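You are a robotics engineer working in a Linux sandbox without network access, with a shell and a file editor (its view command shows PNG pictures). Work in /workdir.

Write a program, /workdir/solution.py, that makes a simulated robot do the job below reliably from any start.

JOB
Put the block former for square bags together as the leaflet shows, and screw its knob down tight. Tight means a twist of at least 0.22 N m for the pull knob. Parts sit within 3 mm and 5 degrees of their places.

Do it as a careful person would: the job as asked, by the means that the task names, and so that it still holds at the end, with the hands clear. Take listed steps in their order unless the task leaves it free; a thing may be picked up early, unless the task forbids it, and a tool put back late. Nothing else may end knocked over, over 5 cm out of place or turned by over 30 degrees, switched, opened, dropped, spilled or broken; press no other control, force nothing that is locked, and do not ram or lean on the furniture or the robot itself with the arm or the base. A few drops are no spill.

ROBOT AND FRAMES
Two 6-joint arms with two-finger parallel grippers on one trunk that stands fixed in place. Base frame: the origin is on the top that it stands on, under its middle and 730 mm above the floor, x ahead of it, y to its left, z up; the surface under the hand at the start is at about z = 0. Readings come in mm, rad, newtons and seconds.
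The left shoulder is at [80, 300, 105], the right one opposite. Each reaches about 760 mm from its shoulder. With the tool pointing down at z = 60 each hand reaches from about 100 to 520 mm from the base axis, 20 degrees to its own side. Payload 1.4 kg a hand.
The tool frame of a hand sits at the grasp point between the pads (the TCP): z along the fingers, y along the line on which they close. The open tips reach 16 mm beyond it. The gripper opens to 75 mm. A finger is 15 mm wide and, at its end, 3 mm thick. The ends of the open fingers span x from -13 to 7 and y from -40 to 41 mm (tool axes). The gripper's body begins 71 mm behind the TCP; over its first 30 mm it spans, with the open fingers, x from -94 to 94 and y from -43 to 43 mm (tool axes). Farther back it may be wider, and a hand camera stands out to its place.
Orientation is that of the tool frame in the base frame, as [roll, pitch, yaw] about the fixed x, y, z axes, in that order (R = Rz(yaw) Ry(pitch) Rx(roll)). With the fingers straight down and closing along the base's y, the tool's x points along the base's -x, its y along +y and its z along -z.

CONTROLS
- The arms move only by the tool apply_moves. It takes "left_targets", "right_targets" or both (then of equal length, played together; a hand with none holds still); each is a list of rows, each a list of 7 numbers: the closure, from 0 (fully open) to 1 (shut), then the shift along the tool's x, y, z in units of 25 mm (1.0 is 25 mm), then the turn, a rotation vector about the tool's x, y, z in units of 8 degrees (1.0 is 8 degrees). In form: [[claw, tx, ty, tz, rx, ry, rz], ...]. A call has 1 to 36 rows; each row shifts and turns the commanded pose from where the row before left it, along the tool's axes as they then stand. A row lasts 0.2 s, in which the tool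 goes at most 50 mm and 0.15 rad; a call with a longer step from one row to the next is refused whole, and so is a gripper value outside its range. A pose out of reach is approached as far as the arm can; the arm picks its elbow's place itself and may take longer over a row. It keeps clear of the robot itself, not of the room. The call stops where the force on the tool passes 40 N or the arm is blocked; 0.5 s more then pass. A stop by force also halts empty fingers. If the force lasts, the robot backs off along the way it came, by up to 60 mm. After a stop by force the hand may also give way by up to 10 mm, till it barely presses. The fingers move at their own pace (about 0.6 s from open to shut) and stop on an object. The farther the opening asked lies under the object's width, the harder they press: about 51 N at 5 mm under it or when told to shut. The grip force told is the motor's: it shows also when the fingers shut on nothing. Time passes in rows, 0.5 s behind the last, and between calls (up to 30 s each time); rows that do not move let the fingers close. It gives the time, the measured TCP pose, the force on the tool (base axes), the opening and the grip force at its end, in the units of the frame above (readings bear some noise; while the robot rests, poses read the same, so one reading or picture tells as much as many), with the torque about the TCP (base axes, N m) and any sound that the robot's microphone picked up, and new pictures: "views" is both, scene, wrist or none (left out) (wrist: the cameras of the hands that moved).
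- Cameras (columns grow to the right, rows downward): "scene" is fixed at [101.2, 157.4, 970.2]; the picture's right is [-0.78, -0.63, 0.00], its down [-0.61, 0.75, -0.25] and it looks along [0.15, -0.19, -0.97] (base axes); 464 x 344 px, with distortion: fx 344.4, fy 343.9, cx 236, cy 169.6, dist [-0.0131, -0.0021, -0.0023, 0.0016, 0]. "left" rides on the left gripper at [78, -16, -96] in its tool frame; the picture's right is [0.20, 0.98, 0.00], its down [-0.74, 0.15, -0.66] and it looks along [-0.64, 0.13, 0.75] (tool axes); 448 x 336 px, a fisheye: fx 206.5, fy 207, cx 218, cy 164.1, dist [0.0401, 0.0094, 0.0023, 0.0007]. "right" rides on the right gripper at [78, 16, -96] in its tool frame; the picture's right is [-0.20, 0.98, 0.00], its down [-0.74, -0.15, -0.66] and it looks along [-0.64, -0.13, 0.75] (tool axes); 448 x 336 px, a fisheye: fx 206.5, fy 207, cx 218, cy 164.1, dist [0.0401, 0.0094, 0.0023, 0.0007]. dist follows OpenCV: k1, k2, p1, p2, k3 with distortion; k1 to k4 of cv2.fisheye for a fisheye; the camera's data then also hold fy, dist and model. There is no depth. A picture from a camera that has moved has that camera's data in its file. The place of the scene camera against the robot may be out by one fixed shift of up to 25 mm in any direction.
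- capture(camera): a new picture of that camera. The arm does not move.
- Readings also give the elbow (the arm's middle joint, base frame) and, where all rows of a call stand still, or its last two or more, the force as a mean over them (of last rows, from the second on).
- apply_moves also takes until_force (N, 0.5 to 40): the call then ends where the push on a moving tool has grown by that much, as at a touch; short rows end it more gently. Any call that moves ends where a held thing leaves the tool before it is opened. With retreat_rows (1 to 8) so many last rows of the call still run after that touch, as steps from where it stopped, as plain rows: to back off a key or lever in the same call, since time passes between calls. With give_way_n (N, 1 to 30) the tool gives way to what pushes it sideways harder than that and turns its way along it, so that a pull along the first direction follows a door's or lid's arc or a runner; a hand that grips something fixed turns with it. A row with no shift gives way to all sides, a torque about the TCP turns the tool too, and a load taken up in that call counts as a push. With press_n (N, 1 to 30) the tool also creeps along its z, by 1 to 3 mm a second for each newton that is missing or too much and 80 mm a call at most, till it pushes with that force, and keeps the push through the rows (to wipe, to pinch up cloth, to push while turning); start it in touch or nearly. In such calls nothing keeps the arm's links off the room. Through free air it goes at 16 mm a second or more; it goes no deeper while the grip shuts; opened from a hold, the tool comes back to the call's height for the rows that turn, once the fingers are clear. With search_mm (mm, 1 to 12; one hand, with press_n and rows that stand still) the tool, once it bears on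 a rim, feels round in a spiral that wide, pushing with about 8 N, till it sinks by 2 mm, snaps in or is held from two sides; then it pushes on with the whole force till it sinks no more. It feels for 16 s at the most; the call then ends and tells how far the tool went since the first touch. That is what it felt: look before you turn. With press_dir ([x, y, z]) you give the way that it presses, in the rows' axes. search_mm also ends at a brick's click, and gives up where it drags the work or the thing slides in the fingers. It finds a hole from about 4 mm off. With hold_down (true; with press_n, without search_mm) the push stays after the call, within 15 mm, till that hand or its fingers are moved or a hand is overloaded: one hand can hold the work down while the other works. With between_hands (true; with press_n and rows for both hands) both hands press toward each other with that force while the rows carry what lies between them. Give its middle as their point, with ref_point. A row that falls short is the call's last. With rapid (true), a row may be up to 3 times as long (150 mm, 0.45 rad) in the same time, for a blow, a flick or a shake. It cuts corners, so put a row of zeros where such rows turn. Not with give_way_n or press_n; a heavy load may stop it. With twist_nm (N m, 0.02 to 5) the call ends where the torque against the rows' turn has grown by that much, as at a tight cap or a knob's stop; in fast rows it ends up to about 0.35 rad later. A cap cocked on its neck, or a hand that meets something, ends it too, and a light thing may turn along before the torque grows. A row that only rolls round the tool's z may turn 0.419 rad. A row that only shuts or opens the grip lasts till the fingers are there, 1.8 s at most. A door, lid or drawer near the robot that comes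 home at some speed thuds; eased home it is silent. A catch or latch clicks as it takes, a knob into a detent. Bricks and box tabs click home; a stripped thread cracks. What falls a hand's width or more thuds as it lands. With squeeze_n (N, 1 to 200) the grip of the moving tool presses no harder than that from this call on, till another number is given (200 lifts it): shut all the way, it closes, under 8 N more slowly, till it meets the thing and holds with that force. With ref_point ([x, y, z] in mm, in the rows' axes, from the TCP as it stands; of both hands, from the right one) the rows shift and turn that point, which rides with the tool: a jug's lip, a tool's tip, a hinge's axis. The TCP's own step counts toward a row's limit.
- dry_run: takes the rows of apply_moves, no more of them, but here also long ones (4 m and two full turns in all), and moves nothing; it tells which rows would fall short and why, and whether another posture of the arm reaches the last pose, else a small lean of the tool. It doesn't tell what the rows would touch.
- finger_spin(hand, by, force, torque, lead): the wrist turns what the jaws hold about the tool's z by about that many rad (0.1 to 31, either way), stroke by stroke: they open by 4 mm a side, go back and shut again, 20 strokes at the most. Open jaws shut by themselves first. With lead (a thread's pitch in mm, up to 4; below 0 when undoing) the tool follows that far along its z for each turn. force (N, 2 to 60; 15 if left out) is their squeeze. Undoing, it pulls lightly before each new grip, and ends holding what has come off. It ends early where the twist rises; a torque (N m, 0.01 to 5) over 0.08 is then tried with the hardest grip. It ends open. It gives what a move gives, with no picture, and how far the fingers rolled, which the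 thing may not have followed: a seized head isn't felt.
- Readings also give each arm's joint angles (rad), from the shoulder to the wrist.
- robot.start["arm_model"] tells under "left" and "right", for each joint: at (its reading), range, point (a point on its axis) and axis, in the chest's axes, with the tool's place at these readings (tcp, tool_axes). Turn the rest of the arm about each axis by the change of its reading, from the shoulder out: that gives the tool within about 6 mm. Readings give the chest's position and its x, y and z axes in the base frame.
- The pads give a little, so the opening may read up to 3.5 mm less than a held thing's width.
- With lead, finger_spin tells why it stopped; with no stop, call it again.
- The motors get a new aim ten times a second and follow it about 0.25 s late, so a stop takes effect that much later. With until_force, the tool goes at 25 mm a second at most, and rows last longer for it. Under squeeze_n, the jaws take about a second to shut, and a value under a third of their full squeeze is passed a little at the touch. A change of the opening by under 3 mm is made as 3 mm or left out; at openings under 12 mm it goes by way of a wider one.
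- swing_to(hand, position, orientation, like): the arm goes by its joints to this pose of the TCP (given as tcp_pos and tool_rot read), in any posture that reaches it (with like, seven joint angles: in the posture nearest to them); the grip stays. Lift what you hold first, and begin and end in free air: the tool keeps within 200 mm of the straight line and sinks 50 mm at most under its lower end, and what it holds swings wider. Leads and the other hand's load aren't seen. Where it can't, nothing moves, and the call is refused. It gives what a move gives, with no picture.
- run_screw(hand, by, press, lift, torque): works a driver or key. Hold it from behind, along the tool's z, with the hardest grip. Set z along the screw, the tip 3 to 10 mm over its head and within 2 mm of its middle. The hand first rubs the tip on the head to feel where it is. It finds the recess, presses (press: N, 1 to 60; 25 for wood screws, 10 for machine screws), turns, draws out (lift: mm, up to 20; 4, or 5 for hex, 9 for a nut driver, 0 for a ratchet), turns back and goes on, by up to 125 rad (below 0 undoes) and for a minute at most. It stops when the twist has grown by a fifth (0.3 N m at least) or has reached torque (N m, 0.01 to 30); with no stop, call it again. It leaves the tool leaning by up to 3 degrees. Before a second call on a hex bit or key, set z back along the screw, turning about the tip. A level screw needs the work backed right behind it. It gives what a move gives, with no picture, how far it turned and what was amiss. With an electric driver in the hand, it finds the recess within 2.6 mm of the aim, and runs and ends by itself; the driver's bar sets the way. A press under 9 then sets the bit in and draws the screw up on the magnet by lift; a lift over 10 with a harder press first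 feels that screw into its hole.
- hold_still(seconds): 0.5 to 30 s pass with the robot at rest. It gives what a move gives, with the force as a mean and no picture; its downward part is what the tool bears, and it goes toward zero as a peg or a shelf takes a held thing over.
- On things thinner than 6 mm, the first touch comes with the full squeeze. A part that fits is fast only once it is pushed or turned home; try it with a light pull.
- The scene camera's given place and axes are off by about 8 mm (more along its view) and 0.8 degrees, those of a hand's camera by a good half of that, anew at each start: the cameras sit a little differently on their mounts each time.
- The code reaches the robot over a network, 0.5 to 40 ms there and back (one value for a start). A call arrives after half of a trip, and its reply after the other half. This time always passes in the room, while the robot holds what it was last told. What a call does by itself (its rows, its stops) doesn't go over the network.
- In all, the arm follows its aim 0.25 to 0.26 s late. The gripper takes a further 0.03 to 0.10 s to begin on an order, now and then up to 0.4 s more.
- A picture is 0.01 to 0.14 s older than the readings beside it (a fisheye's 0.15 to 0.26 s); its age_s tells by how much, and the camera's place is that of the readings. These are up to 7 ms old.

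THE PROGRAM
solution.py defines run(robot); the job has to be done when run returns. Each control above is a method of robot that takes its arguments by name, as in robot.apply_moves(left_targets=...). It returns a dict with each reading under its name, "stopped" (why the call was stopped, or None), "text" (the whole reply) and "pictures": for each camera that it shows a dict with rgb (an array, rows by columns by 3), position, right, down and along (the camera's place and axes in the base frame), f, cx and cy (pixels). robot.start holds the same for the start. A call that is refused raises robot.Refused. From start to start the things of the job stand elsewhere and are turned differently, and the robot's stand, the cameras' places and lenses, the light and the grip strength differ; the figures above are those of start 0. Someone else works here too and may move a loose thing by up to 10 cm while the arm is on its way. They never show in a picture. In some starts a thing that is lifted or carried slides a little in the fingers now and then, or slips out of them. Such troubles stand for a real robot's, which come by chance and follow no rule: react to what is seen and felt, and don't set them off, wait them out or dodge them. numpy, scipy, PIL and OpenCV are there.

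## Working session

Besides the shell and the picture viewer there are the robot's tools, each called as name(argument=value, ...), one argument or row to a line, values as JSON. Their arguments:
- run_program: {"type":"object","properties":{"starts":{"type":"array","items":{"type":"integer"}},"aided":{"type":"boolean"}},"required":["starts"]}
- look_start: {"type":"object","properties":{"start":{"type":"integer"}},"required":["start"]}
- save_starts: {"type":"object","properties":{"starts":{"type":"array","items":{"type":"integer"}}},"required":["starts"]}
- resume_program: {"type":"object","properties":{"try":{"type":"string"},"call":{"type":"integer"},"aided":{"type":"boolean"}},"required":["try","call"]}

Start 0 reads:
t: 0.0
left_tcp_pos: [397.3, 294.3, 116.0]
left_tool_rot: [-3.131, -0.014, -3.138]
left_force: [-0.1, 0.5, -0.1]
left_moment: [-0.01, -0.04, 0.01]
left_opening: 75.0
left_gripper_force: 0.0
left_joint angles: [0.009, 0.44, 0.0, 1.323, 1.391, 1.56, 0.012]
left_elbow: [193.0, 298.9, 343.9]
right_tcp_pos: [397.3, -294.8, 123.5]
right_tool_rot: [3.131, -0.018, 3.135]
right_force: [0.0, -0.1, 0.3]
right_moment: [0.02, -0.03, 0.0]
right_opening: 75.0
right_gripper_force: 0.0
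right_joint angles: [0.009, 0.447, 0.0, 1.286, 1.426, 1.56, 0.014]
right_elbow: [194.0, -299.0, 343.0]
chest position: [-0.0, 0.0, 104.7]
chest axes: [[1.0, 0.0, 0.0], [0.0, 1.0, 0.0], [0.0, 0.0, 1.0]]
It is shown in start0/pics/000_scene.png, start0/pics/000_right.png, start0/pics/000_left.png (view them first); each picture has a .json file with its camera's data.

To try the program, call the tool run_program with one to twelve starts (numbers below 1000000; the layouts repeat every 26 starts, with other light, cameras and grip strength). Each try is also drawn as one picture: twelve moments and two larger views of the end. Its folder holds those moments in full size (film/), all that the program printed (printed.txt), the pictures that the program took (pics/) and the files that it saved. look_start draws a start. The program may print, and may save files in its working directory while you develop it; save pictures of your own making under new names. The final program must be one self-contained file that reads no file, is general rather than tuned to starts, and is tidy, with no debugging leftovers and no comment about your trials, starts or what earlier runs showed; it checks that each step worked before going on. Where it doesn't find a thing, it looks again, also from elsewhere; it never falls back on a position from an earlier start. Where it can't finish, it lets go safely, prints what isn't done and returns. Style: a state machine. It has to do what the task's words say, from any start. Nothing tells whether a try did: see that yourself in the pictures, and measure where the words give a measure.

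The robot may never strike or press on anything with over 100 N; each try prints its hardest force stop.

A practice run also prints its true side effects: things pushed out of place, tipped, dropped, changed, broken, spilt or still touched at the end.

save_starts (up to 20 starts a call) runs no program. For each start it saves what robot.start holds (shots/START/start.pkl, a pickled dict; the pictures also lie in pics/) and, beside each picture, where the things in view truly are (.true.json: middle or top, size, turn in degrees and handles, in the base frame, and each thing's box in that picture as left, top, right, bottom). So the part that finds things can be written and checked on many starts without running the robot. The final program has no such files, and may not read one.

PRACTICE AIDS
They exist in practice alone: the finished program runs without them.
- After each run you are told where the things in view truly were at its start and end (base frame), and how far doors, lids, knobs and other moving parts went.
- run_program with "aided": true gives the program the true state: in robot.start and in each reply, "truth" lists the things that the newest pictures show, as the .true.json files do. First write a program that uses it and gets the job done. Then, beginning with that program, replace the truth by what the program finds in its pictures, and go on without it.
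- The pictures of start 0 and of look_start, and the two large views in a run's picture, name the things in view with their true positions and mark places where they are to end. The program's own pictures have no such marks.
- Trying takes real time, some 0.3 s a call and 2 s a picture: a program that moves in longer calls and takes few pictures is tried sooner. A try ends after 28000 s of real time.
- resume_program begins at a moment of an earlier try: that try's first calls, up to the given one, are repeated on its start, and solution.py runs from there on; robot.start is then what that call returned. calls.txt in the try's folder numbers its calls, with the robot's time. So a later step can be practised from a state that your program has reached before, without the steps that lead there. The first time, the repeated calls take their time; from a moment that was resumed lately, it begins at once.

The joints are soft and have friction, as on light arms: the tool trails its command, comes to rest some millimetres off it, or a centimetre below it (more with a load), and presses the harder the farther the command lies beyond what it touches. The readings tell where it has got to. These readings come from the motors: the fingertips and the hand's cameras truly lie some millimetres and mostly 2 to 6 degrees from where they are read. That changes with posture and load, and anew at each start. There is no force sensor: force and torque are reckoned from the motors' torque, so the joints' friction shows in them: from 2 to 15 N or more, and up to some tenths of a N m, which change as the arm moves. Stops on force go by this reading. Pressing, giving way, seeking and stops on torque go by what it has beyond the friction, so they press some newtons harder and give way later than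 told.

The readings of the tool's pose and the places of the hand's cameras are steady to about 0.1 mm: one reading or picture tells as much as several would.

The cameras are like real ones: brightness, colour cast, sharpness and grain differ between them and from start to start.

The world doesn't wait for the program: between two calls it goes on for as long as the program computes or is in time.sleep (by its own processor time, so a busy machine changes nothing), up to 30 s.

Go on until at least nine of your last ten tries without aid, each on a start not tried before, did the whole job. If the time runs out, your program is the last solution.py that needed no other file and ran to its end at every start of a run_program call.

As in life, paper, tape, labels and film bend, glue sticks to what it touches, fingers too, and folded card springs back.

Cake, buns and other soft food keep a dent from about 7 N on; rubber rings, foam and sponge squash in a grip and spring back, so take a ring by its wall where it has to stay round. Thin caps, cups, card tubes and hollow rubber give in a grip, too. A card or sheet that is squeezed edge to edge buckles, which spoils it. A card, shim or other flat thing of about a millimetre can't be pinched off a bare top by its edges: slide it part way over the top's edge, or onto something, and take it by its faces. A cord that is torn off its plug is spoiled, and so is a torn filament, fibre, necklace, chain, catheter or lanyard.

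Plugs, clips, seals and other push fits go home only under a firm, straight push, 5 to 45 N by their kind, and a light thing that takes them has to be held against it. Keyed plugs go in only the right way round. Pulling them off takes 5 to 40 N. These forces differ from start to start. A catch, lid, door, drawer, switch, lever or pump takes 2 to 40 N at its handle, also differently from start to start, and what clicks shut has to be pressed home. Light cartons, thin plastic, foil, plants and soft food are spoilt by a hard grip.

```bash
cd /workdir; ls -laR . | head -50; cat start0/pics/*.json; nproc; free -g; python3 -c "import cv2, scipy, numpy, sys; print(cv2.__version__, scipy.__version__, numpy.__version__, sys.version)"; pip list 2>/dev/null
```

```text
.:
total 16
drwxr-xr-x  4 agent agent 4096 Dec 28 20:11 .
drwxr-xr-x 22 root  root  4096 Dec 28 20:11 ..
drwxr-xr-x  2 agent agent 4096 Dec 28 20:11 pics
drwxr-xr-x  3 agent agent 4096 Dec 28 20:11 start0

./pics:
total 8
drwxr-xr-x 2 agent agent 4096 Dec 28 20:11 .
drwxr-xr-x 4 agent agent 4096 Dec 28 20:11 ..

./start0:
total 12
drwxr-xr-x 3 agent agent 4096 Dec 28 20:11 .
drwxr-xr-x 4 agent agent 4096 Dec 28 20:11 ..
drwxr-xr-x 2 agent agent 4096 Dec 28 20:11 pics

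./start0/pics:
total 688
drwxr-xr-x 2 agent agent   4096 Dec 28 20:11 .
drwxr-xr-x 3 agent agent   4096 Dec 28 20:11 ..
-rw-r--r-- 1 agent agent    271 Jan  1  1970 000_left.json
-rw-r--r-- 1 agent agent 194659 Jan  1  1970 000_left.png
-rw-r--r-- 1 agent agent    270 Jan  1  1970 000_right.json
-rw-r--r-- 1 agent agent 222045 Jan  1  1970 000_right.png
-rw-r--r-- 1 agent agent    274 Jan  1  1970 000_scene.json
-rw-r--r-- 1 agent agent 259803 Jan  1  1970 000_scene.png
{"position": [319.2, 278.6, 214.1], "right": [-0.2074, 0.9782, -0.0079], "down": [0.7465, 0.1634, 0.6449], "along": [0.6322, 0.1278, -0.7642], "f": 206.5, "cx": 218.0, "cy": 164.1, "fy": 207.0, "dist": [0.0401, 0.0094, 0.0023, 0.0007], "model": "fisheye", "age_s": 0.182}{"position": [321.0, -279.2, 221.9], "right": [0.2083, 0.978, 0.0075], "down": [0.7482, -0.1642, 0.6429], "along": [0.6299, -0.1283, -0.7659], "f": 206.5, "cx": 218.0, "cy": 164.1, "fy": 207.0, "dist": [0.0401, 0.0094, 0.0023, 0.0007], "model": "fisheye", "age_s": 0.18}{"position": [101.2, 157.4, 970.2], "right": [-0.7789, -0.6271, 0.0], "down": [-0.6076, 0.7548, -0.2472], "along": [0.155, -0.1925, -0.969], "f": 344.4, "cx": 236.0, "cy": 169.6, "fy": 343.9, "dist": [-0.0131, -0.0021, -0.0023, 0.0016, 0], "model": "radial", "age_s": 0.073}2
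               total        used        free      shared  buff/cache   available
Mem:               3           0           3           0           0           3
Swap:              0           0           0
4.12.0 1.16.1 2.3.5 3.13.15 (main, Aug  5 2026, 12:25:43) [GCC 15.3.0]
```

View /workdir/start0/pics/000_scene.png

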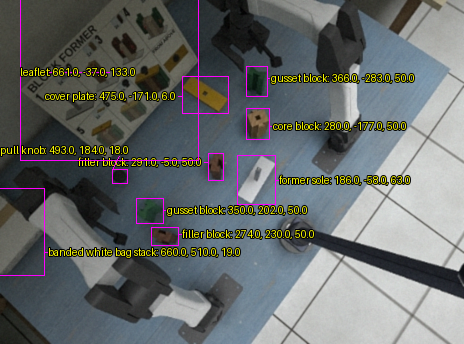

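View /workdir/start0/pics/000_left.png

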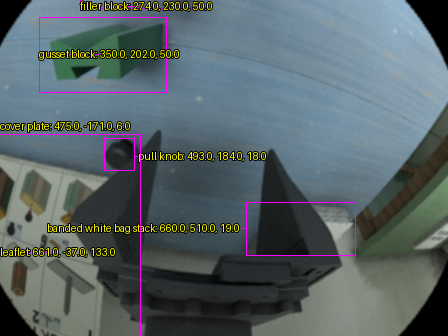

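View /workdir/start0/pics/000_right.png

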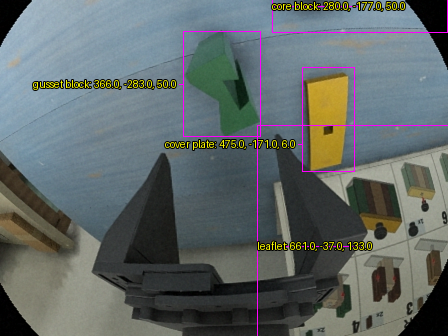

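save_starts(
  starts=[0,1,2,3,4,5,6,7,8,9,10,11,12,13,14,15,16,17,18,19],
)

```text
shots/0: start.pkl, pics/000_scene.true.json, pics/000_right.true.json, pics/000_left.true.json
shots/1: start.pkl, pics/000_scene.true.json, pics/000_right.true.json, pics/000_left.true.json
shots/2: start.pkl, pics/000_scene.true.json, pics/000_right.true.json, pics/000_left.true.json
shots/3: start.pkl, pics/000_scene.true.json, pics/000_right.true.json, pics/000_left.true.json
shots/4: start.pkl, pics/000_scene.true.json, pics/000_right.true.json, pics/000_left.true.json
shots/5: start.pkl, pics/000_scene.true.json, pics/000_right.true.json, pics/000_left.true.json
shots/6: start.pkl, pics/000_scene.true.json, pics/000_right.true.json, pics/000_left.true.json
shots/7: start.pkl, pics/000_scene.true.json, pics/000_right.true.json, pics/000_left.true.json
shots/8: start.pkl, pics/000_scene.true.json, pics/000_right.true.json, pics/000_left.true.json
shots/9: start.pkl, pics/000_scene.true.json, pics/000_right.true.json, pics/000_left.true.json
shots/10: start.pkl, pics/000_scene.true.json, pics/000_right.true.json, pics/000_left.true.json
shots/11: start.pkl, pics/000_scene.true.json, pics/000_right.true.json, pics/000_left.true.json
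shots/12: start.pkl, pics/000_scene.true.json, pics/000_right.true.json, pics/000_left.true.json
shots/13: start.pkl, pics/000_scene.true.json, pics/000_right.true.json, pics/000_left.true.json
shots/14: start.pkl, pics/000_scene.true.json, pics/000_right.true.json, pics/000_left.true.json
shots/15: start.pkl, pics/000_scene.true.json, pics/000_right.true.json, pics/000_left.true.json
shots/16: start.pkl, pics/000_scene.true.json, pics/000_right.true.json, pics/000_left.true.json
shots/17: start.pkl, pics/000_scene.true.json, pics/000_right.true.json, pics/000_left.true.json
shots/18: start.pkl, pics/000_scene.true.json, pics/000_right.true.json, pics/000_left.true.json
shots/19: start.pkl, pics/000_scene.true.json, pics/000_right.true.json, pics/000_left.true.json
```

look_start(
  start=1,
)

```text
t: 0.0
left_tcp_pos: [397.3, 294.7, 114.0]
left_tool_rot: [-3.129, -0.012, -3.136]
left_force: [0.1, -0.4, 0.3]
left_moment: [-0.04, 0.0, -0.01]
left_opening: 75.0
left_gripper_force: 0.1
left_joint angles: [0.009, 0.438, 0.0, 1.335, 1.381, 1.559, 0.014]
left_elbow: [191.8, 299.0, 343.8]
right_tcp_pos: [398.0, -294.4, 121.7]
right_tool_rot: [3.128, -0.019, 3.135]
right_force: [-1.1, -0.6, -0.4]
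right_moment: [0.02, -0.05, 0.0]
right_opening: 75.0
right_gripper_force: 0.1
right_joint angles: [0.009, 0.452, 0.0, 1.285, 1.424, 1.557, 0.014]
right_elbow: [195.1, -299.1, 342.0]
chest position: [0.0, -0.1, 105.1]
chest axes: [[1.0, 0.0, 0.0], [0.0, 1.0, 0.0], [0.0, 0.0, 1.0]]
pictures: runs/002_start1/pics/000_scene.png, runs/002_start1/pics/000_right.png, runs/002_start1/pics/000_left.png
```

```bash
cd /workdir; ls -R shots/0 runs; cat shots/0/pics/000_scene.true.json; echo; cat shots/0/pics/000_left.true.json; python3 -c "
import pickle
s=pickle.load(open('shots/0/start.pkl','rb'))
for k,v in s.items():
    if k=='pictures':
        for c,p in v.items(): print(c,{a:(b if a!='rgb' else b.shape) for a,b in p.items()})
    else: print(k,repr(v))
"
```

```text
runs:
002_start1

runs/002_start1:
pics

runs/002_start1/pics:
000_left.json
000_left.png
000_right.json
000_right.png
000_scene.json
000_scene.png

shots/0:
pics
start.pkl

shots/0/pics:
000_left.json
000_left.png
000_left.true.json
000_right.json
000_right.png
000_right.true.json
000_scene.json
000_scene.png
000_scene.true.json
{"time_s": 0.0, "things": [{"name": "former sole", "centre": [186.0, -58.0, 63.0], "size": [139.0, 50.0, 125.0], "yaw": -83.0, "tilt": 0, "foot_top_z": [0.0, 125.0], "box": [237, 155, 275, 204]}, {"name": "core block", "centre": [280.0, -177.0, 50.0], "size": [54.0, 50.0, 100.0], "yaw": 150.0, "tilt": 0, "foot_top_z": [0.0, 100.0], "box": [246, 108, 269, 139]}, {"name": "filler block", "centre": [274.0, 230.0, 50.0], "size": [32.0, 50.0, 100.0], "yaw": 112.0, "tilt": 0, "foot_top_z": [0.0, 100.0], "box": [151, 227, 178, 245]}, {"name": "gusset block", "centre": [350.0, 202.0, 50.0], "size": [26.0, 50.0, 100.0], "yaw": -175.0, "tilt": 0, "foot_top_z": [0.0, 100.0], "box": [136, 198, 163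, 223]}, {"name": "filler block", "centre": [291.0, -5.0, 50.0], "size": [32.0, 50.0, 100.0], "yaw": 29.0, "tilt": 0, "foot_top_z": [0.0, 100.0], "box": [208, 153, 223, 180]}, {"name": "gusset block", "centre": [366.0, -283.0, 50.0], "size": [26.0, 50.0, 100.0], "yaw": -76.0, "tilt": 0, "foot_top_z": [0.0, 100.0], "box": [246, 66, 267, 96]}, {"name": "cover plate", "centre": [475.0, -171.0, 6.0], "size": [139.0, 50.0, 12.0], "yaw": -176.0, "tilt": 0, "foot_top_z": [0.0, 12.0], "box": [182, 76, 228, 113]}, {"name": "pull knob", "centre": [493.0, 184.0, 18.0], "size": [38.0, 38.0, 35.0], "yaw": 100.0, "tilt": 0, "foot_top_z": [0.0, 35.0], "box": [112, 169, 127, 183]}, {"name": "banded white bag stack", "centre": [660.0, 510.0, 19.0], "size": [210.0, 150.0, 38.0], "yaw": 2.0, "tilt": 0, "foot_top_z": [0.0, 38.0], "box": [-3, 188, 44, 275]}, {"name": "leaflet", "centre": [661.0, -37.0, 133.0], "size": [420.0, 193.0, 265.0], "yaw": -89.0, "tilt": 0, "foot_top_z": [0.0, 265.0], "box": [20, -11, 198, 160]}]}
{"time_s": 0.0, "things": [{"name": "former sole", "centre": [186.0, -58.0, 63.0], "size": [139.0, 50.0, 125.0], "yaw": -83.0, "tilt": 0, "foot_top_z": [0.0, 125.0]}, {"name": "core block", "centre": [280.0, -177.0, 50.0], "size": [54.0, 50.0, 100.0], "yaw": 150.0, "tilt": 0, "foot_top_z": [0.0, 100.0]}, {"name": "filler block", "centre": [274.0, 230.0, 50.0], "size": [32.0, 50.0, 100.0], "yaw": 112.0, "tilt": 0, "foot_top_z": [0.0, 100.0], "box": [80, -88, 201, 8]}, {"name": "gusset block", "centre": [350.0, 202.0, 50.0], "size": [26.0, 50.0, 100.0], "yaw": -175.0, "tilt": 0, "foot_top_z": [0.0, 100.0], "box": [39, 17, 166, 92]}, {"name": "filler block", "centre": [291.0, -5.0, 50.0], "size": [32.0, 50.0, 100.0], "yaw": 29.0, "tilt": 0, "foot_top_z": [0.0, 100.0]}, {"name":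 "gusset block", "centre": [366.0, -283.0, 50.0], "size": [26.0, 50.0, 100.0], "yaw": -76.0, "tilt": 0, "foot_top_z": [0.0, 100.0]}, {"name": "cover plate", "centre": [475.0, -171.0, 6.0], "size": [139.0, 50.0, 12.0], "yaw": -176.0, "tilt": 0, "foot_top_z": [0.0, 12.0], "box": [-33, 100, -8, 147]}, {"name": "pull knob", "centre": [493.0, 184.0, 18.0], "size": [38.0, 38.0, 35.0], "yaw": 100.0, "tilt": 0, "foot_top_z": [0.0, 35.0], "box": [104, 138, 134, 170]}, {"name": "banded white bag stack", "centre": [660.0, 510.0, 19.0], "size": [210.0, 150.0, 38.0], "yaw": 2.0, "tilt": 0, "foot_top_z": [0.0, 38.0], "box": [246, 202, 355, 255]}, {"name": "leaflet", "centre": [661.0, -37.0, 133.0], "size": [420.0, 193.0, 265.0], "yaw": -89.0, "tilt": 0, "foot_top_z": [0.0, 265.0], "box": [-33, 134, 140, 371]}]}stopped None
text 't: 0.0\nleft_tcp_pos: [397.3, 294.3, 116.0]\nleft_tool_rot: [-3.131, -0.014, -3.138]\nleft_force: [-0.1, 0.5, -0.1]\nleft_moment: [-0.01, -0.04, 0.01]\nleft_opening: 75.0\nleft_gripper_force: 0.0\nleft_joint angles: [0.009, 0.44, 0.0, 1.323, 1.391, 1.56, 0.012]\nleft_elbow: [193.0, 298.9, 343.9]\nright_tcp_pos: [397.3, -294.8, 123.5]\nright_tool_rot: [3.131, -0.018, 3.135]\nright_force: [0.0, -0.1, 0.3]\nright_moment: [0.02, -0.03, 0.0]\nright_opening: 75.0\nright_gripper_force: 0.0\nright_joint angles: [0.009, 0.447, 0.0, 1.286, 1.426, 1.56, 0.014]\nright_elbow: [194.0, -299.0, 343.0]\nchest position: [-0.0, 0.0, 104.7]\nchest axes: [[1.0, 0.0, 0.0], [0.0, 1.0, 0.0], [0.0, 0.0, 1.0]]'
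t 0.0
left_tcp_pos [397.3, 294.3, 116.0]
left_tool_rot [-3.131, -0.014, -3.138]
left_force [-0.1, 0.5, -0.1]
left_moment [-0.01, -0.04, 0.01]
left_opening 75.0
left_gripper_force 0.0
left_joint angles [0.009, 0.44, 0.0, 1.323, 1.391, 1.56, 0.012]
left_elbow [193.0, 298.9, 343.9]
right_tcp_pos [397.3, -294.8, 123.5]
right_tool_rot [3.131, -0.018, 3.135]
right_force [0.0, -0.1, 0.3]
right_moment [0.02, -0.03, 0.0]
right_opening 75.0
right_gripper_force 0.0
right_joint angles [0.009, 0.447, 0.0, 1.286, 1.426, 1.56, 0.014]
right_elbow [194.0, -299.0, 343.0]
chest position [-0.0, 0.0, 104.7]
chest axes [[1.0, 0.0, 0.0], [0.0, 1.0, 0.0], [0.0, 0.0, 1.0]]
scene {'position': array([101.2, 157.4, 970.2]), 'right': array([-0.7789, -0.6271,  0.    ]), 'down': array([-0.6076,  0.7548, -0.2472]), 'along': array([ 0.155 , -0.1925, -0.969 ]), 'f': 344.4, 'cx': 236.0, 'cy': 169.6, 'fy': 343.9, 'dist': array([-0.0131, -0.0021, -0.0023,  0.0016,  0.    ]), 'model': 'radial', 'age_s': 0.073, 'rgb': (344, 464, 3)}
right {'position': array([ 321. , -279.2,  221.9]), 'right': array([0.2083, 0.978 , 0.0075]), 'down': array([ 0.7482, -0.1642,  0.6429]), 'along': array([ 0.6299, -0.1283, -0.7659]), 'f': 206.5, 'cx': 218.0, 'cy': 164.1, 'fy': 207.0, 'dist': array([0.0401, 0.0094, 0.0023, 0.0007]), 'model': 'fisheye', 'age_s': 0.18, 'rgb': (336, 448, 3)}
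left {'position': array([319.2, 278.6, 214.1]), 'right': array([-0.2074,  0.9782, -0.0079]), 'down': array([0.7465, 0.1634, 0.6449]), 'along': array([ 0.6322,  0.1278, -0.7642]), 'f': 206.5, 'cx': 218.0, 'cy': 164.1, 'fy': 207.0, 'dist': array([0.0401, 0.0094, 0.0023, 0.0007]), 'model': 'fisheye', 'age_s': 0.182, 'rgb': (336, 448, 3)}
arm_model {'left': {'at': [0.00942, 0.44052, 0.0, 1.32366, 1.39155, 1.55945, 0.01292], 'range': [[-2.58309, 3.01942], [-1.53589, 2.05949], [0.0, 0.0], [0.03491, 3.05433], [-1.53589, 1.53589], [0.03491, 3.10669], [-2.05949, 2.05949]], 'point': [[60.0, 300.0, -40.9], [80.0, 299.8, 0.0], [80.0, 299.8, 0.0], [192.6, 298.7, 238.8], [444.5, 296.4, 250.7], [483.0, 296.0, 176.1], [443.0, 296.0, 141.4]], 'axis': [[0.0, 0.0, -1.0], [0.0094, 1.0, 0.0], [0.0, 0.0, 0.0], [0.0094, 1.0, 0.0], [0.0094, 1.0, 0.0], [0.9999, -0.0094, -0.0141], [0.0142, 0.0112, 0.9998]], 'slides': [False, False, False, False, False, False, False], 'tcp': [397.1, 294.4, 11.0], 'tool_axes': [[-0.9999, -0.0035, 0.0142], [-0.0037, 0.9999, -0.0111], [-0.0142, -0.0112, -0.9998]]}, 'right': {'at': [0.00785, 0.44663, 0.0, 1.28596, 1.42611, 1.56015, 0.01431], 'range': [[-2.58309, 3.01942], [-1.53589, 2.05949], [0.0, 0.0], [0.03491, 3.05433], [-1.53589, 1.53589], [0.03491, 3.10669], [-2.05949, 2.05949]], 'point': [[60.0, -300.0, -40.9], [80.0, -299.8, 0.0], [80.0, -299.8, 0.0], [194.0, -298.9, 238.1], [445.5, -296.9, 257.9], [483.7, -296.6, 183.3], [443.6, -296.6, 148.6]], 'axis': [[0.0, 0.0, 1.0], [-0.0079, 1.0, 0.0], [0.0, 0.0, 0.0], [-0.0079, 1.0, 0.0], [-0.0079, 1.0, 0.0], [-0.9998, -0.0079, 0.017], [-0.017, 0.0105, -0.9998]], 'slides': [False, False, False, False, False, False, False], 'tcp': [397.4, -294.9, 18.4], 'tool_axes': [[-0.9998, 0.0064, 0.0171], [0.0065, 0.9999, 0.0103],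 [-0.017, 0.0105, -0.9998]]}}
```

save_starts(
  starts=[20,21,22,23,24,25,26,27,28,29,30,31,32,33,34,35,36,37,38,39],
)

```text
shots/20: start.pkl, pics/000_scene.true.json, pics/000_right.true.json, pics/000_left.true.json
shots/21: start.pkl, pics/000_scene.true.json, pics/000_right.true.json, pics/000_left.true.json
shots/22: start.pkl, pics/000_scene.true.json, pics/000_right.true.json, pics/000_left.true.json
shots/23: start.pkl, pics/000_scene.true.json, pics/000_right.true.json, pics/000_left.true.json
shots/24: start.pkl, pics/000_scene.true.json, pics/000_right.true.json, pics/000_left.true.json
shots/25: start.pkl, pics/000_scene.true.json, pics/000_right.true.json, pics/000_left.true.json
shots/26: start.pkl, pics/000_scene.true.json, pics/000_right.true.json, pics/000_left.true.json
shots/27: start.pkl, pics/000_scene.true.json, pics/000_right.true.json, pics/000_left.true.json
shots/28: start.pkl, pics/000_scene.true.json, pics/000_right.true.json, pics/000_left.true.json
shots/29: start.pkl, pics/000_scene.true.json, pics/000_right.true.json, pics/000_left.true.json
shots/30: start.pkl, pics/000_scene.true.json, pics/000_right.true.json, pics/000_left.true.json
shots/31: start.pkl, pics/000_scene.true.json, pics/000_right.true.json, pics/000_left.true.json
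shots/32: start.pkl, pics/000_scene.true.json, pics/000_right.true.json, pics/000_left.true.json
shots/33: start.pkl, pics/000_scene.true.json, pics/000_right.true.json, pics/000_left.true.json
shots/34: start.pkl, pics/000_scene.true.json, pics/000_right.true.json, pics/000_left.true.json
shots/35: start.pkl, pics/000_scene.true.json, pics/000_right.true.json, pics/000_left.true.json
shots/36: start.pkl, pics/000_scene.true.json, pics/000_right.true.json, pics/000_left.true.json
shots/37: start.pkl, pics/000_scene.true.json, pics/000_right.true.json, pics/000_left.true.json
shots/38: start.pkl, pics/000_scene.true.json, pics/000_right.true.json, pics/000_left.true.json
shots/39: start.pkl, pics/000_scene.true.json, pics/000_right.true.json, pics/000_left.true.json
```

```bash
cd /workdir; mkdir -p tmp; cat > mont.py <<'E'
import sys, cv2, numpy as np
def mont(ims, cols, out, scale=1):
    ims=[cv2.imread(i) if isinstance(i,str) else i for i in ims]
    h=max(i.shape[0] for i in ims); w=max(i.shape[1] for i in ims)
    rows=(len(ims)+cols-1)//cols
    M=np.zeros((rows*h,cols*w,3),np.uint8)
    for k,i in enumerate(ims):
        M[(k//cols)*h:(k//cols)*h+i.shape[0],(k%cols)*w:(k%cols)*w+i.shape[1]]=i
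    if scale!=1: M=cv2.resize(M,None,fx=scale,fy=scale,interpolation=cv2.INTER_CUBIC)
    cv2.imwrite(out,M)
if __name__=='__main__':
    mont(sys.argv[4:],int(sys.argv[2]),sys.argv[1],float(sys.argv[3]))
E
python3 - <<'E'
import pickle,cv2,json
from mont import mont
ims=[]
for s in range(40):
    st=pickle.load(open(f'shots/{s}/start.pkl','rb'))
    im=cv2.cvtColor(st['pictures']['scene']['rgb'],cv2.COLOR_RGB2BGR).copy()
    cv2.putText(im,str(s),(5,20),0,0.7,(0,0,255),2)
    ims.append(im)
mont(ims[:12],4,'tmp/m0.png');mont(ims[12:24],4,'tmp/m1.png');mont(ims[24:36],4,'tmp/m2.png')
mont(ims[:1],1,'tmp/s0.png',3)
for s in range(40):
    T=json.load(open(f'shots/{s}/pics/000_scene.true.json'))['things']
    st=pickle.load(open(f'shots/{s}/start.pkl','rb'))
    print(s, st['pictures']['scene']['position'],st['pictures']['scene']['rgb'].shape, st['pictures']['scene']['f'], st['chest position'], st['left_tcp_pos'])
    for t in T: print('   ',t['name'],t['centre'],t['size'],t['yaw'],t['tilt'],t['foot_top_z']) if s<6 or s==26 else None
E
```

```text
0 [101.2 157.4 970.2] (344, 464, 3) 344.4 [-0.0, 0.0, 104.7] [397.3, 294.3, 116.0]
    former sole [186.0, -58.0, 63.0] [139.0, 50.0, 125.0] -83.0 0 [0.0, 125.0]
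    core block [280.0, -177.0, 50.0] [54.0, 50.0, 100.0] 150.0 0 [0.0, 100.0]
    filler block [274.0, 230.0, 50.0] [32.0, 50.0, 100.0] 112.0 0 [0.0, 100.0]
    gusset block [350.0, 202.0, 50.0] [26.0, 50.0, 100.0] -175.0 0 [0.0, 100.0]
    filler block [291.0, -5.0, 50.0] [32.0, 50.0, 100.0] 29.0 0 [0.0, 100.0]
    gusset block [366.0, -283.0, 50.0] [26.0, 50.0, 100.0] -76.0 0 [0.0, 100.0]
    cover plate [475.0, -171.0, 6.0] [139.0, 50.0, 12.0] -176.0 0 [0.0, 12.0]
    pull knob [493.0, 184.0, 18.0] [38.0, 38.0, 35.0] 100.0 0 [0.0, 35.0]
    banded white bag stack [660.0, 510.0, 19.0] [210.0, 150.0, 38.0] 2.0 0 [0.0, 38.0]
    leaflet [661.0, -37.0, 133.0] [420.0, 193.0, 265.0] -89.0 0 [0.0, 265.0]
1 [-497.3 -770.5 1398.4] (344, 464, 3) 465.4 [0.0, -0.1, 105.1] [397.3, 294.7, 114.0]
    former sole [173.0, 105.0, 63.0] [139.0, 50.0, 125.0] 174.0 0 [0.0, 125.0]
    core block [401.0, 120.0, 50.0] [54.0, 50.0, 100.0] 24.0 0 [0.0, 100.0]
    filler block [403.0, 223.0, 50.0] [32.0, 50.0, 100.0] 172.0 0 [0.0, 100.0]
    gusset block [279.0, -47.0, 50.0] [26.0, 50.0, 100.0] 28.0 0 [0.0, 100.0]
    filler block [319.0, -398.0, 50.0] [32.0, 50.0, 100.0] 147.0 0 [0.0, 100.0]
    gusset block [477.0, -175.0, 50.0] [26.0, 50.0, 100.0] -38.0 0 [0.0, 100.0]
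    cover plate [140.0, -147.0, 6.0] [139.0, 50.0, 12.0] 70.0 0 [0.0, 12.0]
    pull knob [174.0, 189.0, 18.0] [38.0, 38.0, 35.0] 37.0 0 [0.0, 35.0]
    banded white bag stack [660.0, 510.0, 19.0] [210.0, 150.0, 38.0] 2.0 0 [0.0, 38.0]
    leaflet [649.0, -30.0, 133.0] [420.0, 193.0, 265.0] -91.0 0 [0.0, 265.0]
2 [-206.4 -908.7 1359.7] (344, 464, 3) 465.4 [0.0, -0.1, 105.1] [397.8, 294.4, 126.6]
    former sole [191.0, 156.0, 63.0] [139.0, 50.0, 125.0] -27.0 0 [0.0, 125.0]
    core block [384.0, 253.0, 50.0] [54.0, 50.0, 100.0] 25.0 0 [0.0, 100.0]
    filler block [411.0, 116.0, 50.0] [32.0, 50.0, 100.0] 104.0 0 [0.0, 100.0]
    gusset block [247.0, 298.0, 50.0] [26.0, 50.0, 100.0] -151.0 0 [0.0, 100.0]
    filler block [228.0, -114.0, 50.0] [32.0, 50.0, 100.0] -30.0 0 [0.0, 100.0]
    gusset block [260.0, -285.0, 50.0] [26.0, 50.0, 100.0] -116.0 0 [0.0, 100.0]
    cover plate [359.0, -178.0, 6.0] [139.0, 50.0, 12.0] 63.0 0 [0.0, 12.0]
    pull knob [473.0, 289.0, 18.0] [38.0, 38.0, 35.0] 164.0 0 [0.0, 35.0]
    leaflet [650.0, 63.0, 133.0] [420.0, 193.0, 265.0] -84.0 0 [0.0, 265.0]
    banded white bag stack [660.0, 610.0, 19.0] [210.0, 150.0, 38.0] 2.0 0 [0.0, 38.0]
3 [-190.  -443.   732.6] (344, 464, 3) 465.4 [0.1, 0.2, 104.9] [397.5, 293.9, 114.7]
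    former sole [254.0, 3.0, 63.0] [139.0, 50.0, 125.0] -18.0 0 [0.0, 125.0]
    core block [398.0, -4.0, 50.0] [54.0, 50.0, 100.0] -68.0 0 [0.0, 100.0]
    filler block [342.0, 177.0, 50.0] [32.0, 50.0, 100.0] -178.0 0 [0.0, 100.0]
    gusset block [132.0, 117.0, 50.0] [26.0, 50.0, 100.0] 110.0 0 [0.0, 100.0]
    filler block [465.0, -77.0, 50.0] [32.0, 50.0, 100.0] -86.0 0 [0.0, 100.0]
    gusset block [118.0, -27.0, 50.0] [26.0, 50.0, 100.0] 120.0 0 [0.0, 100.0]
    cover plate [357.0, -166.0, 6.0] [139.0, 50.0, 12.0] 167.0 0 [0.0, 12.0]
    pull knob [363.0, 88.0, 18.0] [38.0, 38.0, 35.0] 10.0 0 [0.0, 35.0]
    leaflet [637.0, 156.0, 133.0] [420.0, 193.0, 265.0] -94.0 0 [0.0, 265.0]
    banded white bag stack [660.0, 610.0, 19.0] [210.0, 150.0, 38.0] 2.0 0 [0.0, 38.0]
4 [  603.4 -1203.8   868.8] (344, 464, 3) 465.4 [0.1, 0.2, 105.2] [306.6, 295.3, 143.2]
    former sole [307.0, -340.0, 63.0] [139.0, 50.0, 125.0] -62.0 0 [0.0, 125.0]
    core block [557.0, -250.0, 50.0] [54.0, 50.0, 100.0] 105.0 0 [0.0, 100.0]
    filler block [308.0, -59.0, 50.0] [32.0, 50.0, 100.0] -49.0 0 [0.0, 100.0]
    gusset block [279.0, 73.0, 50.0] [26.0, 50.0, 100.0] -15.0 0 [0.0, 100.0]
    filler block [568.0, -370.0, 50.0] [32.0, 50.0, 100.0] -119.0 0 [0.0, 100.0]
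    gusset block [371.0, -480.0, 50.0] [26.0, 50.0, 100.0] -103.0 0 [0.0, 100.0]
    cover plate [344.0, -180.0, 6.0] [139.0, 50.0, 12.0] -34.0 0 [0.0, 12.0]
    pull knob [175.0, -6.0, 18.0] [38.0, 38.0, 35.0] -175.0 0 [0.0, 35.0]
    banded white bag stack [247.0, 474.0, 19.0] [210.0, 150.0, 38.0] 47.0 0 [0.0, 38.0]
    leaflet [617.0, 82.0, 133.0] [420.0, 193.0, 265.0] -43.0 0 [0.0, 265.0]
5 [-324.8  174.7  864.9] (344, 464, 3) 442.3 [-0.1, 0.0, 105.1] [398.1, 294.5, 111.5]
    former sole [394.0, 232.0, 63.0] [139.0, 50.0, 125.0] 166.0 0 [0.0, 125.0]
    core block [512.0, 483.0, 50.0] [54.0, 50.0, 100.0] -18.0 0 [0.0, 100.0]
    filler block [397.0, 457.0, 50.0] [32.0, 50.0, 100.0] -154.0 0 [0.0, 100.0]
    gusset block [309.0, 93.0, 50.0] [26.0, 50.0, 100.0] -106.0 0 [0.0, 100.0]
    filler block [13.0, 136.0, 50.0] [32.0, 50.0, 100.0] -71.0 0 [0.0, 100.0]
    gusset block [215.0, 1.0, 50.0] [26.0, 50.0, 100.0] 39.0 0 [0.0, 100.0]
    cover plate [190.0, 214.0, 6.0] [139.0, 50.0, 12.0] 16.0 0 [0.0, 12.0]
    pull knob [535.0, 240.0, 18.0] [38.0, 38.0, 35.0] -104.0 0 [0.0, 35.0]
    leaflet [538.0, -15.0, 133.0] [420.0, 193.0, 265.0] -141.0 0 [0.0, 265.0]
6 [-589.6  911.3 1186. ] (344, 464, 3) 465.4 [-0.1, -0.0, 105.2] [397.6, 294.6, 115.5]
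7 [-168.8  416.5  734.9] (344, 464, 3) 380.5 [0.1, 0.0, 104.8] [398.1, 294.7, 114.2]
8 [-115.5 -377.   758.9] (344, 464, 3) 383.4 [0.1, 0.1, 105.0] [397.3, 294.4, 114.6]
9 [-364.9  745.9  812.7] (344, 464, 3) 465.4 [-0.0, 0.1, 105.1] [398.0, 295.0, 114.6]
10 [114.8 356.9 963.6] (344, 464, 3) 339.8 [-0.1, -0.0, 104.9] [397.3, 295.0, 118.3]
11 [-458.5 1963.6  728. ] (344, 464, 3) 465.4 [0.2, 0.1, 105.1] [397.0, 294.0, 120.0]
12 [ 746.5 1565.8 1047. ] (344, 464, 3) 465.4 [-0.0, -0.1, 104.9] [397.7, 294.3, 116.9]
13 [  89.7 -128.1  976.3] (344, 464, 3) 403.0 [0.0, 0.0, 104.9] [397.6, 294.7, 118.1]
14 [-341.8    3.9  685. ] (344, 464, 3) 445.3 [0.1, 0.0, 105.0] [397.4, 294.7, 117.4]
15 [  24.2 -125.   908. ] (344, 464, 3) 367.7 [-0.1, 0.1, 104.9] [398.0, 294.8, 114.8]
16 [-288.4 -315.6  645.5] (344, 464, 3) 360.5 [0.0, 0.1, 105.0] [397.9, 294.3, 116.6]
17 [772.1 883.2 323.6] (344, 464, 3) 465.4 [-0.1, -0.1, 105.0] [397.5, 294.8, 117.6]
18 [-202.7  145.9 1331.6] (344, 464, 3) 465.4 [0.0, -0.0, 105.2] [397.5, 295.7, 121.8]
19 [ 838.8 1935.3 1365.9] (344, 464, 3) 465.4 [0.0, -0.1, 105.0] [397.4, 294.4, 121.0]
20 [-213.7 -673.1 1075.7] (344, 464, 3) 465.4 [-0.1, -0.1, 105.0] [397.3, 294.7, 107.2]
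21 [ -65.   103.7 1299.1] (344, 464, 3) 458.7 [0.3, 0.0, 105.1] [397.1, 294.5, 114.2]
22 [-132.6 -312.5  836.9] (344, 464, 3) 465.4 [0.2, -0.1, 104.9] [397.7, 294.2, 114.3]
23 [-67.4  37.6 979. ] (344, 464, 3) 327.1 [-0.1, -0.0, 105.2] [397.9, 294.1, 114.7]
24 [ 458.2 -735.8  928. ] (344, 464, 3) 327.6 [-0.1, 0.2, 105.1] [398.4, 294.3, 114.4]
25 [928.8 440.6 714.3] (344, 464, 3) 405.6 [0.1, 0.0, 105.0] [397.2, 293.7, 116.7]
26 [ -41.3  747.2 1025.9] (344, 464, 3) 465.4 [0.1, -0.1, 104.9] [397.1, 294.4, 116.3]
    former sole [186.0, -58.0, 63.0] [139.0, 50.0, 125.0] -83.0 0 [0.0, 125.0]
    core block [280.0, -177.0, 50.0] [54.0, 50.0, 100.0] 150.0 0 [0.0, 100.0]
    filler block [274.0, 230.0, 50.0] [32.0, 50.0, 100.0] 112.0 0 [0.0, 100.0]
    gusset block [350.0, 202.0, 50.0] [26.0, 50.0, 100.0] -175.0 0 [0.0, 100.0]
    filler block [291.0, -5.0, 50.0] [32.0, 50.0, 100.0] 29.0 0 [0.0, 100.0]
    gusset block [366.0, -283.0, 50.0] [26.0, 50.0, 100.0] -76.0 0 [0.0, 100.0]
    cover plate [475.0, -171.0, 6.0] [139.0, 50.0, 12.0] -176.0 0 [0.0, 12.0]
    pull knob [493.0, 184.0, 18.0] [38.0, 38.0, 35.0] 100.0 0 [0.0, 35.0]
    banded white bag stack [660.0, 510.0, 19.0] [210.0, 150.0, 38.0] 2.0 0 [0.0, 38.0]
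    leaflet [661.0, -37.0, 133.0] [420.0, 193.0, 265.0] -89.0 0 [0.0, 265.0]
27 [-334.6  833.8 1352.8] (344, 464, 3) 465.4 [0.0, 0.1, 105.0] [397.4, 294.5, 114.0]
28 [-257.3 -723.1  925.3] (344, 464, 3) 465.4 [-0.1, -0.1, 104.7] [397.9, 294.4, 126.7]
29 [-124.8 -427.7  793.4] (344, 464, 3) 465.4 [-0.0, -0.1, 104.8] [397.5, 293.7, 114.8]
30 [  588.  -1602.2  1008.3] (344, 464, 3) 465.4 [0.0, 0.1, 105.0] [306.5, 295.2, 143.3]
31 [-342.   184.1  849.9] (344, 464, 3) 445.2 [0.2, -0.1, 105.2] [398.3, 294.3, 111.4]
32 [-125.8 -421.2  812.2] (344, 464, 3) 465.4 [0.1, -0.0, 105.1] [398.1, 294.6, 115.7]
33 [-59.8 365.5 835.3] (344, 464, 3) 366.2 [-0.0, -0.1, 105.0] [398.2, 294.8, 114.2]
34 [ -10.8 -406.4  798.7] (344, 464, 3) 362.7 [-0.0, -0.0, 105.1] [397.6, 294.5, 114.7]
35 [ -5.9 435.7 820.9] (344, 464, 3) 450.3 [-0.2, -0.0, 104.9] [398.1, 295.0, 114.1]
36 [-697.9   -4.7  846.6] (344, 464, 3) 465.4 [-0.3, 0.0, 104.9] [396.8, 294.9, 118.3]
37 [  -3.2   -6.5 1038.7] (344, 464, 3) 324.8 [0.0, 0.1, 104.9] [397.3, 293.9, 120.0]
38 [ 853.5 1523.5 1047.2] (344, 464, 3) 465.4 [-0.1, 0.0, 104.9] [397.7, 294.2, 117.2]
39 [  23.9 -165.9  949.3] (344, 464, 3) 407.3 [-0.1, 0.1, 104.9] [397.7, 294.6, 118.3]
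```

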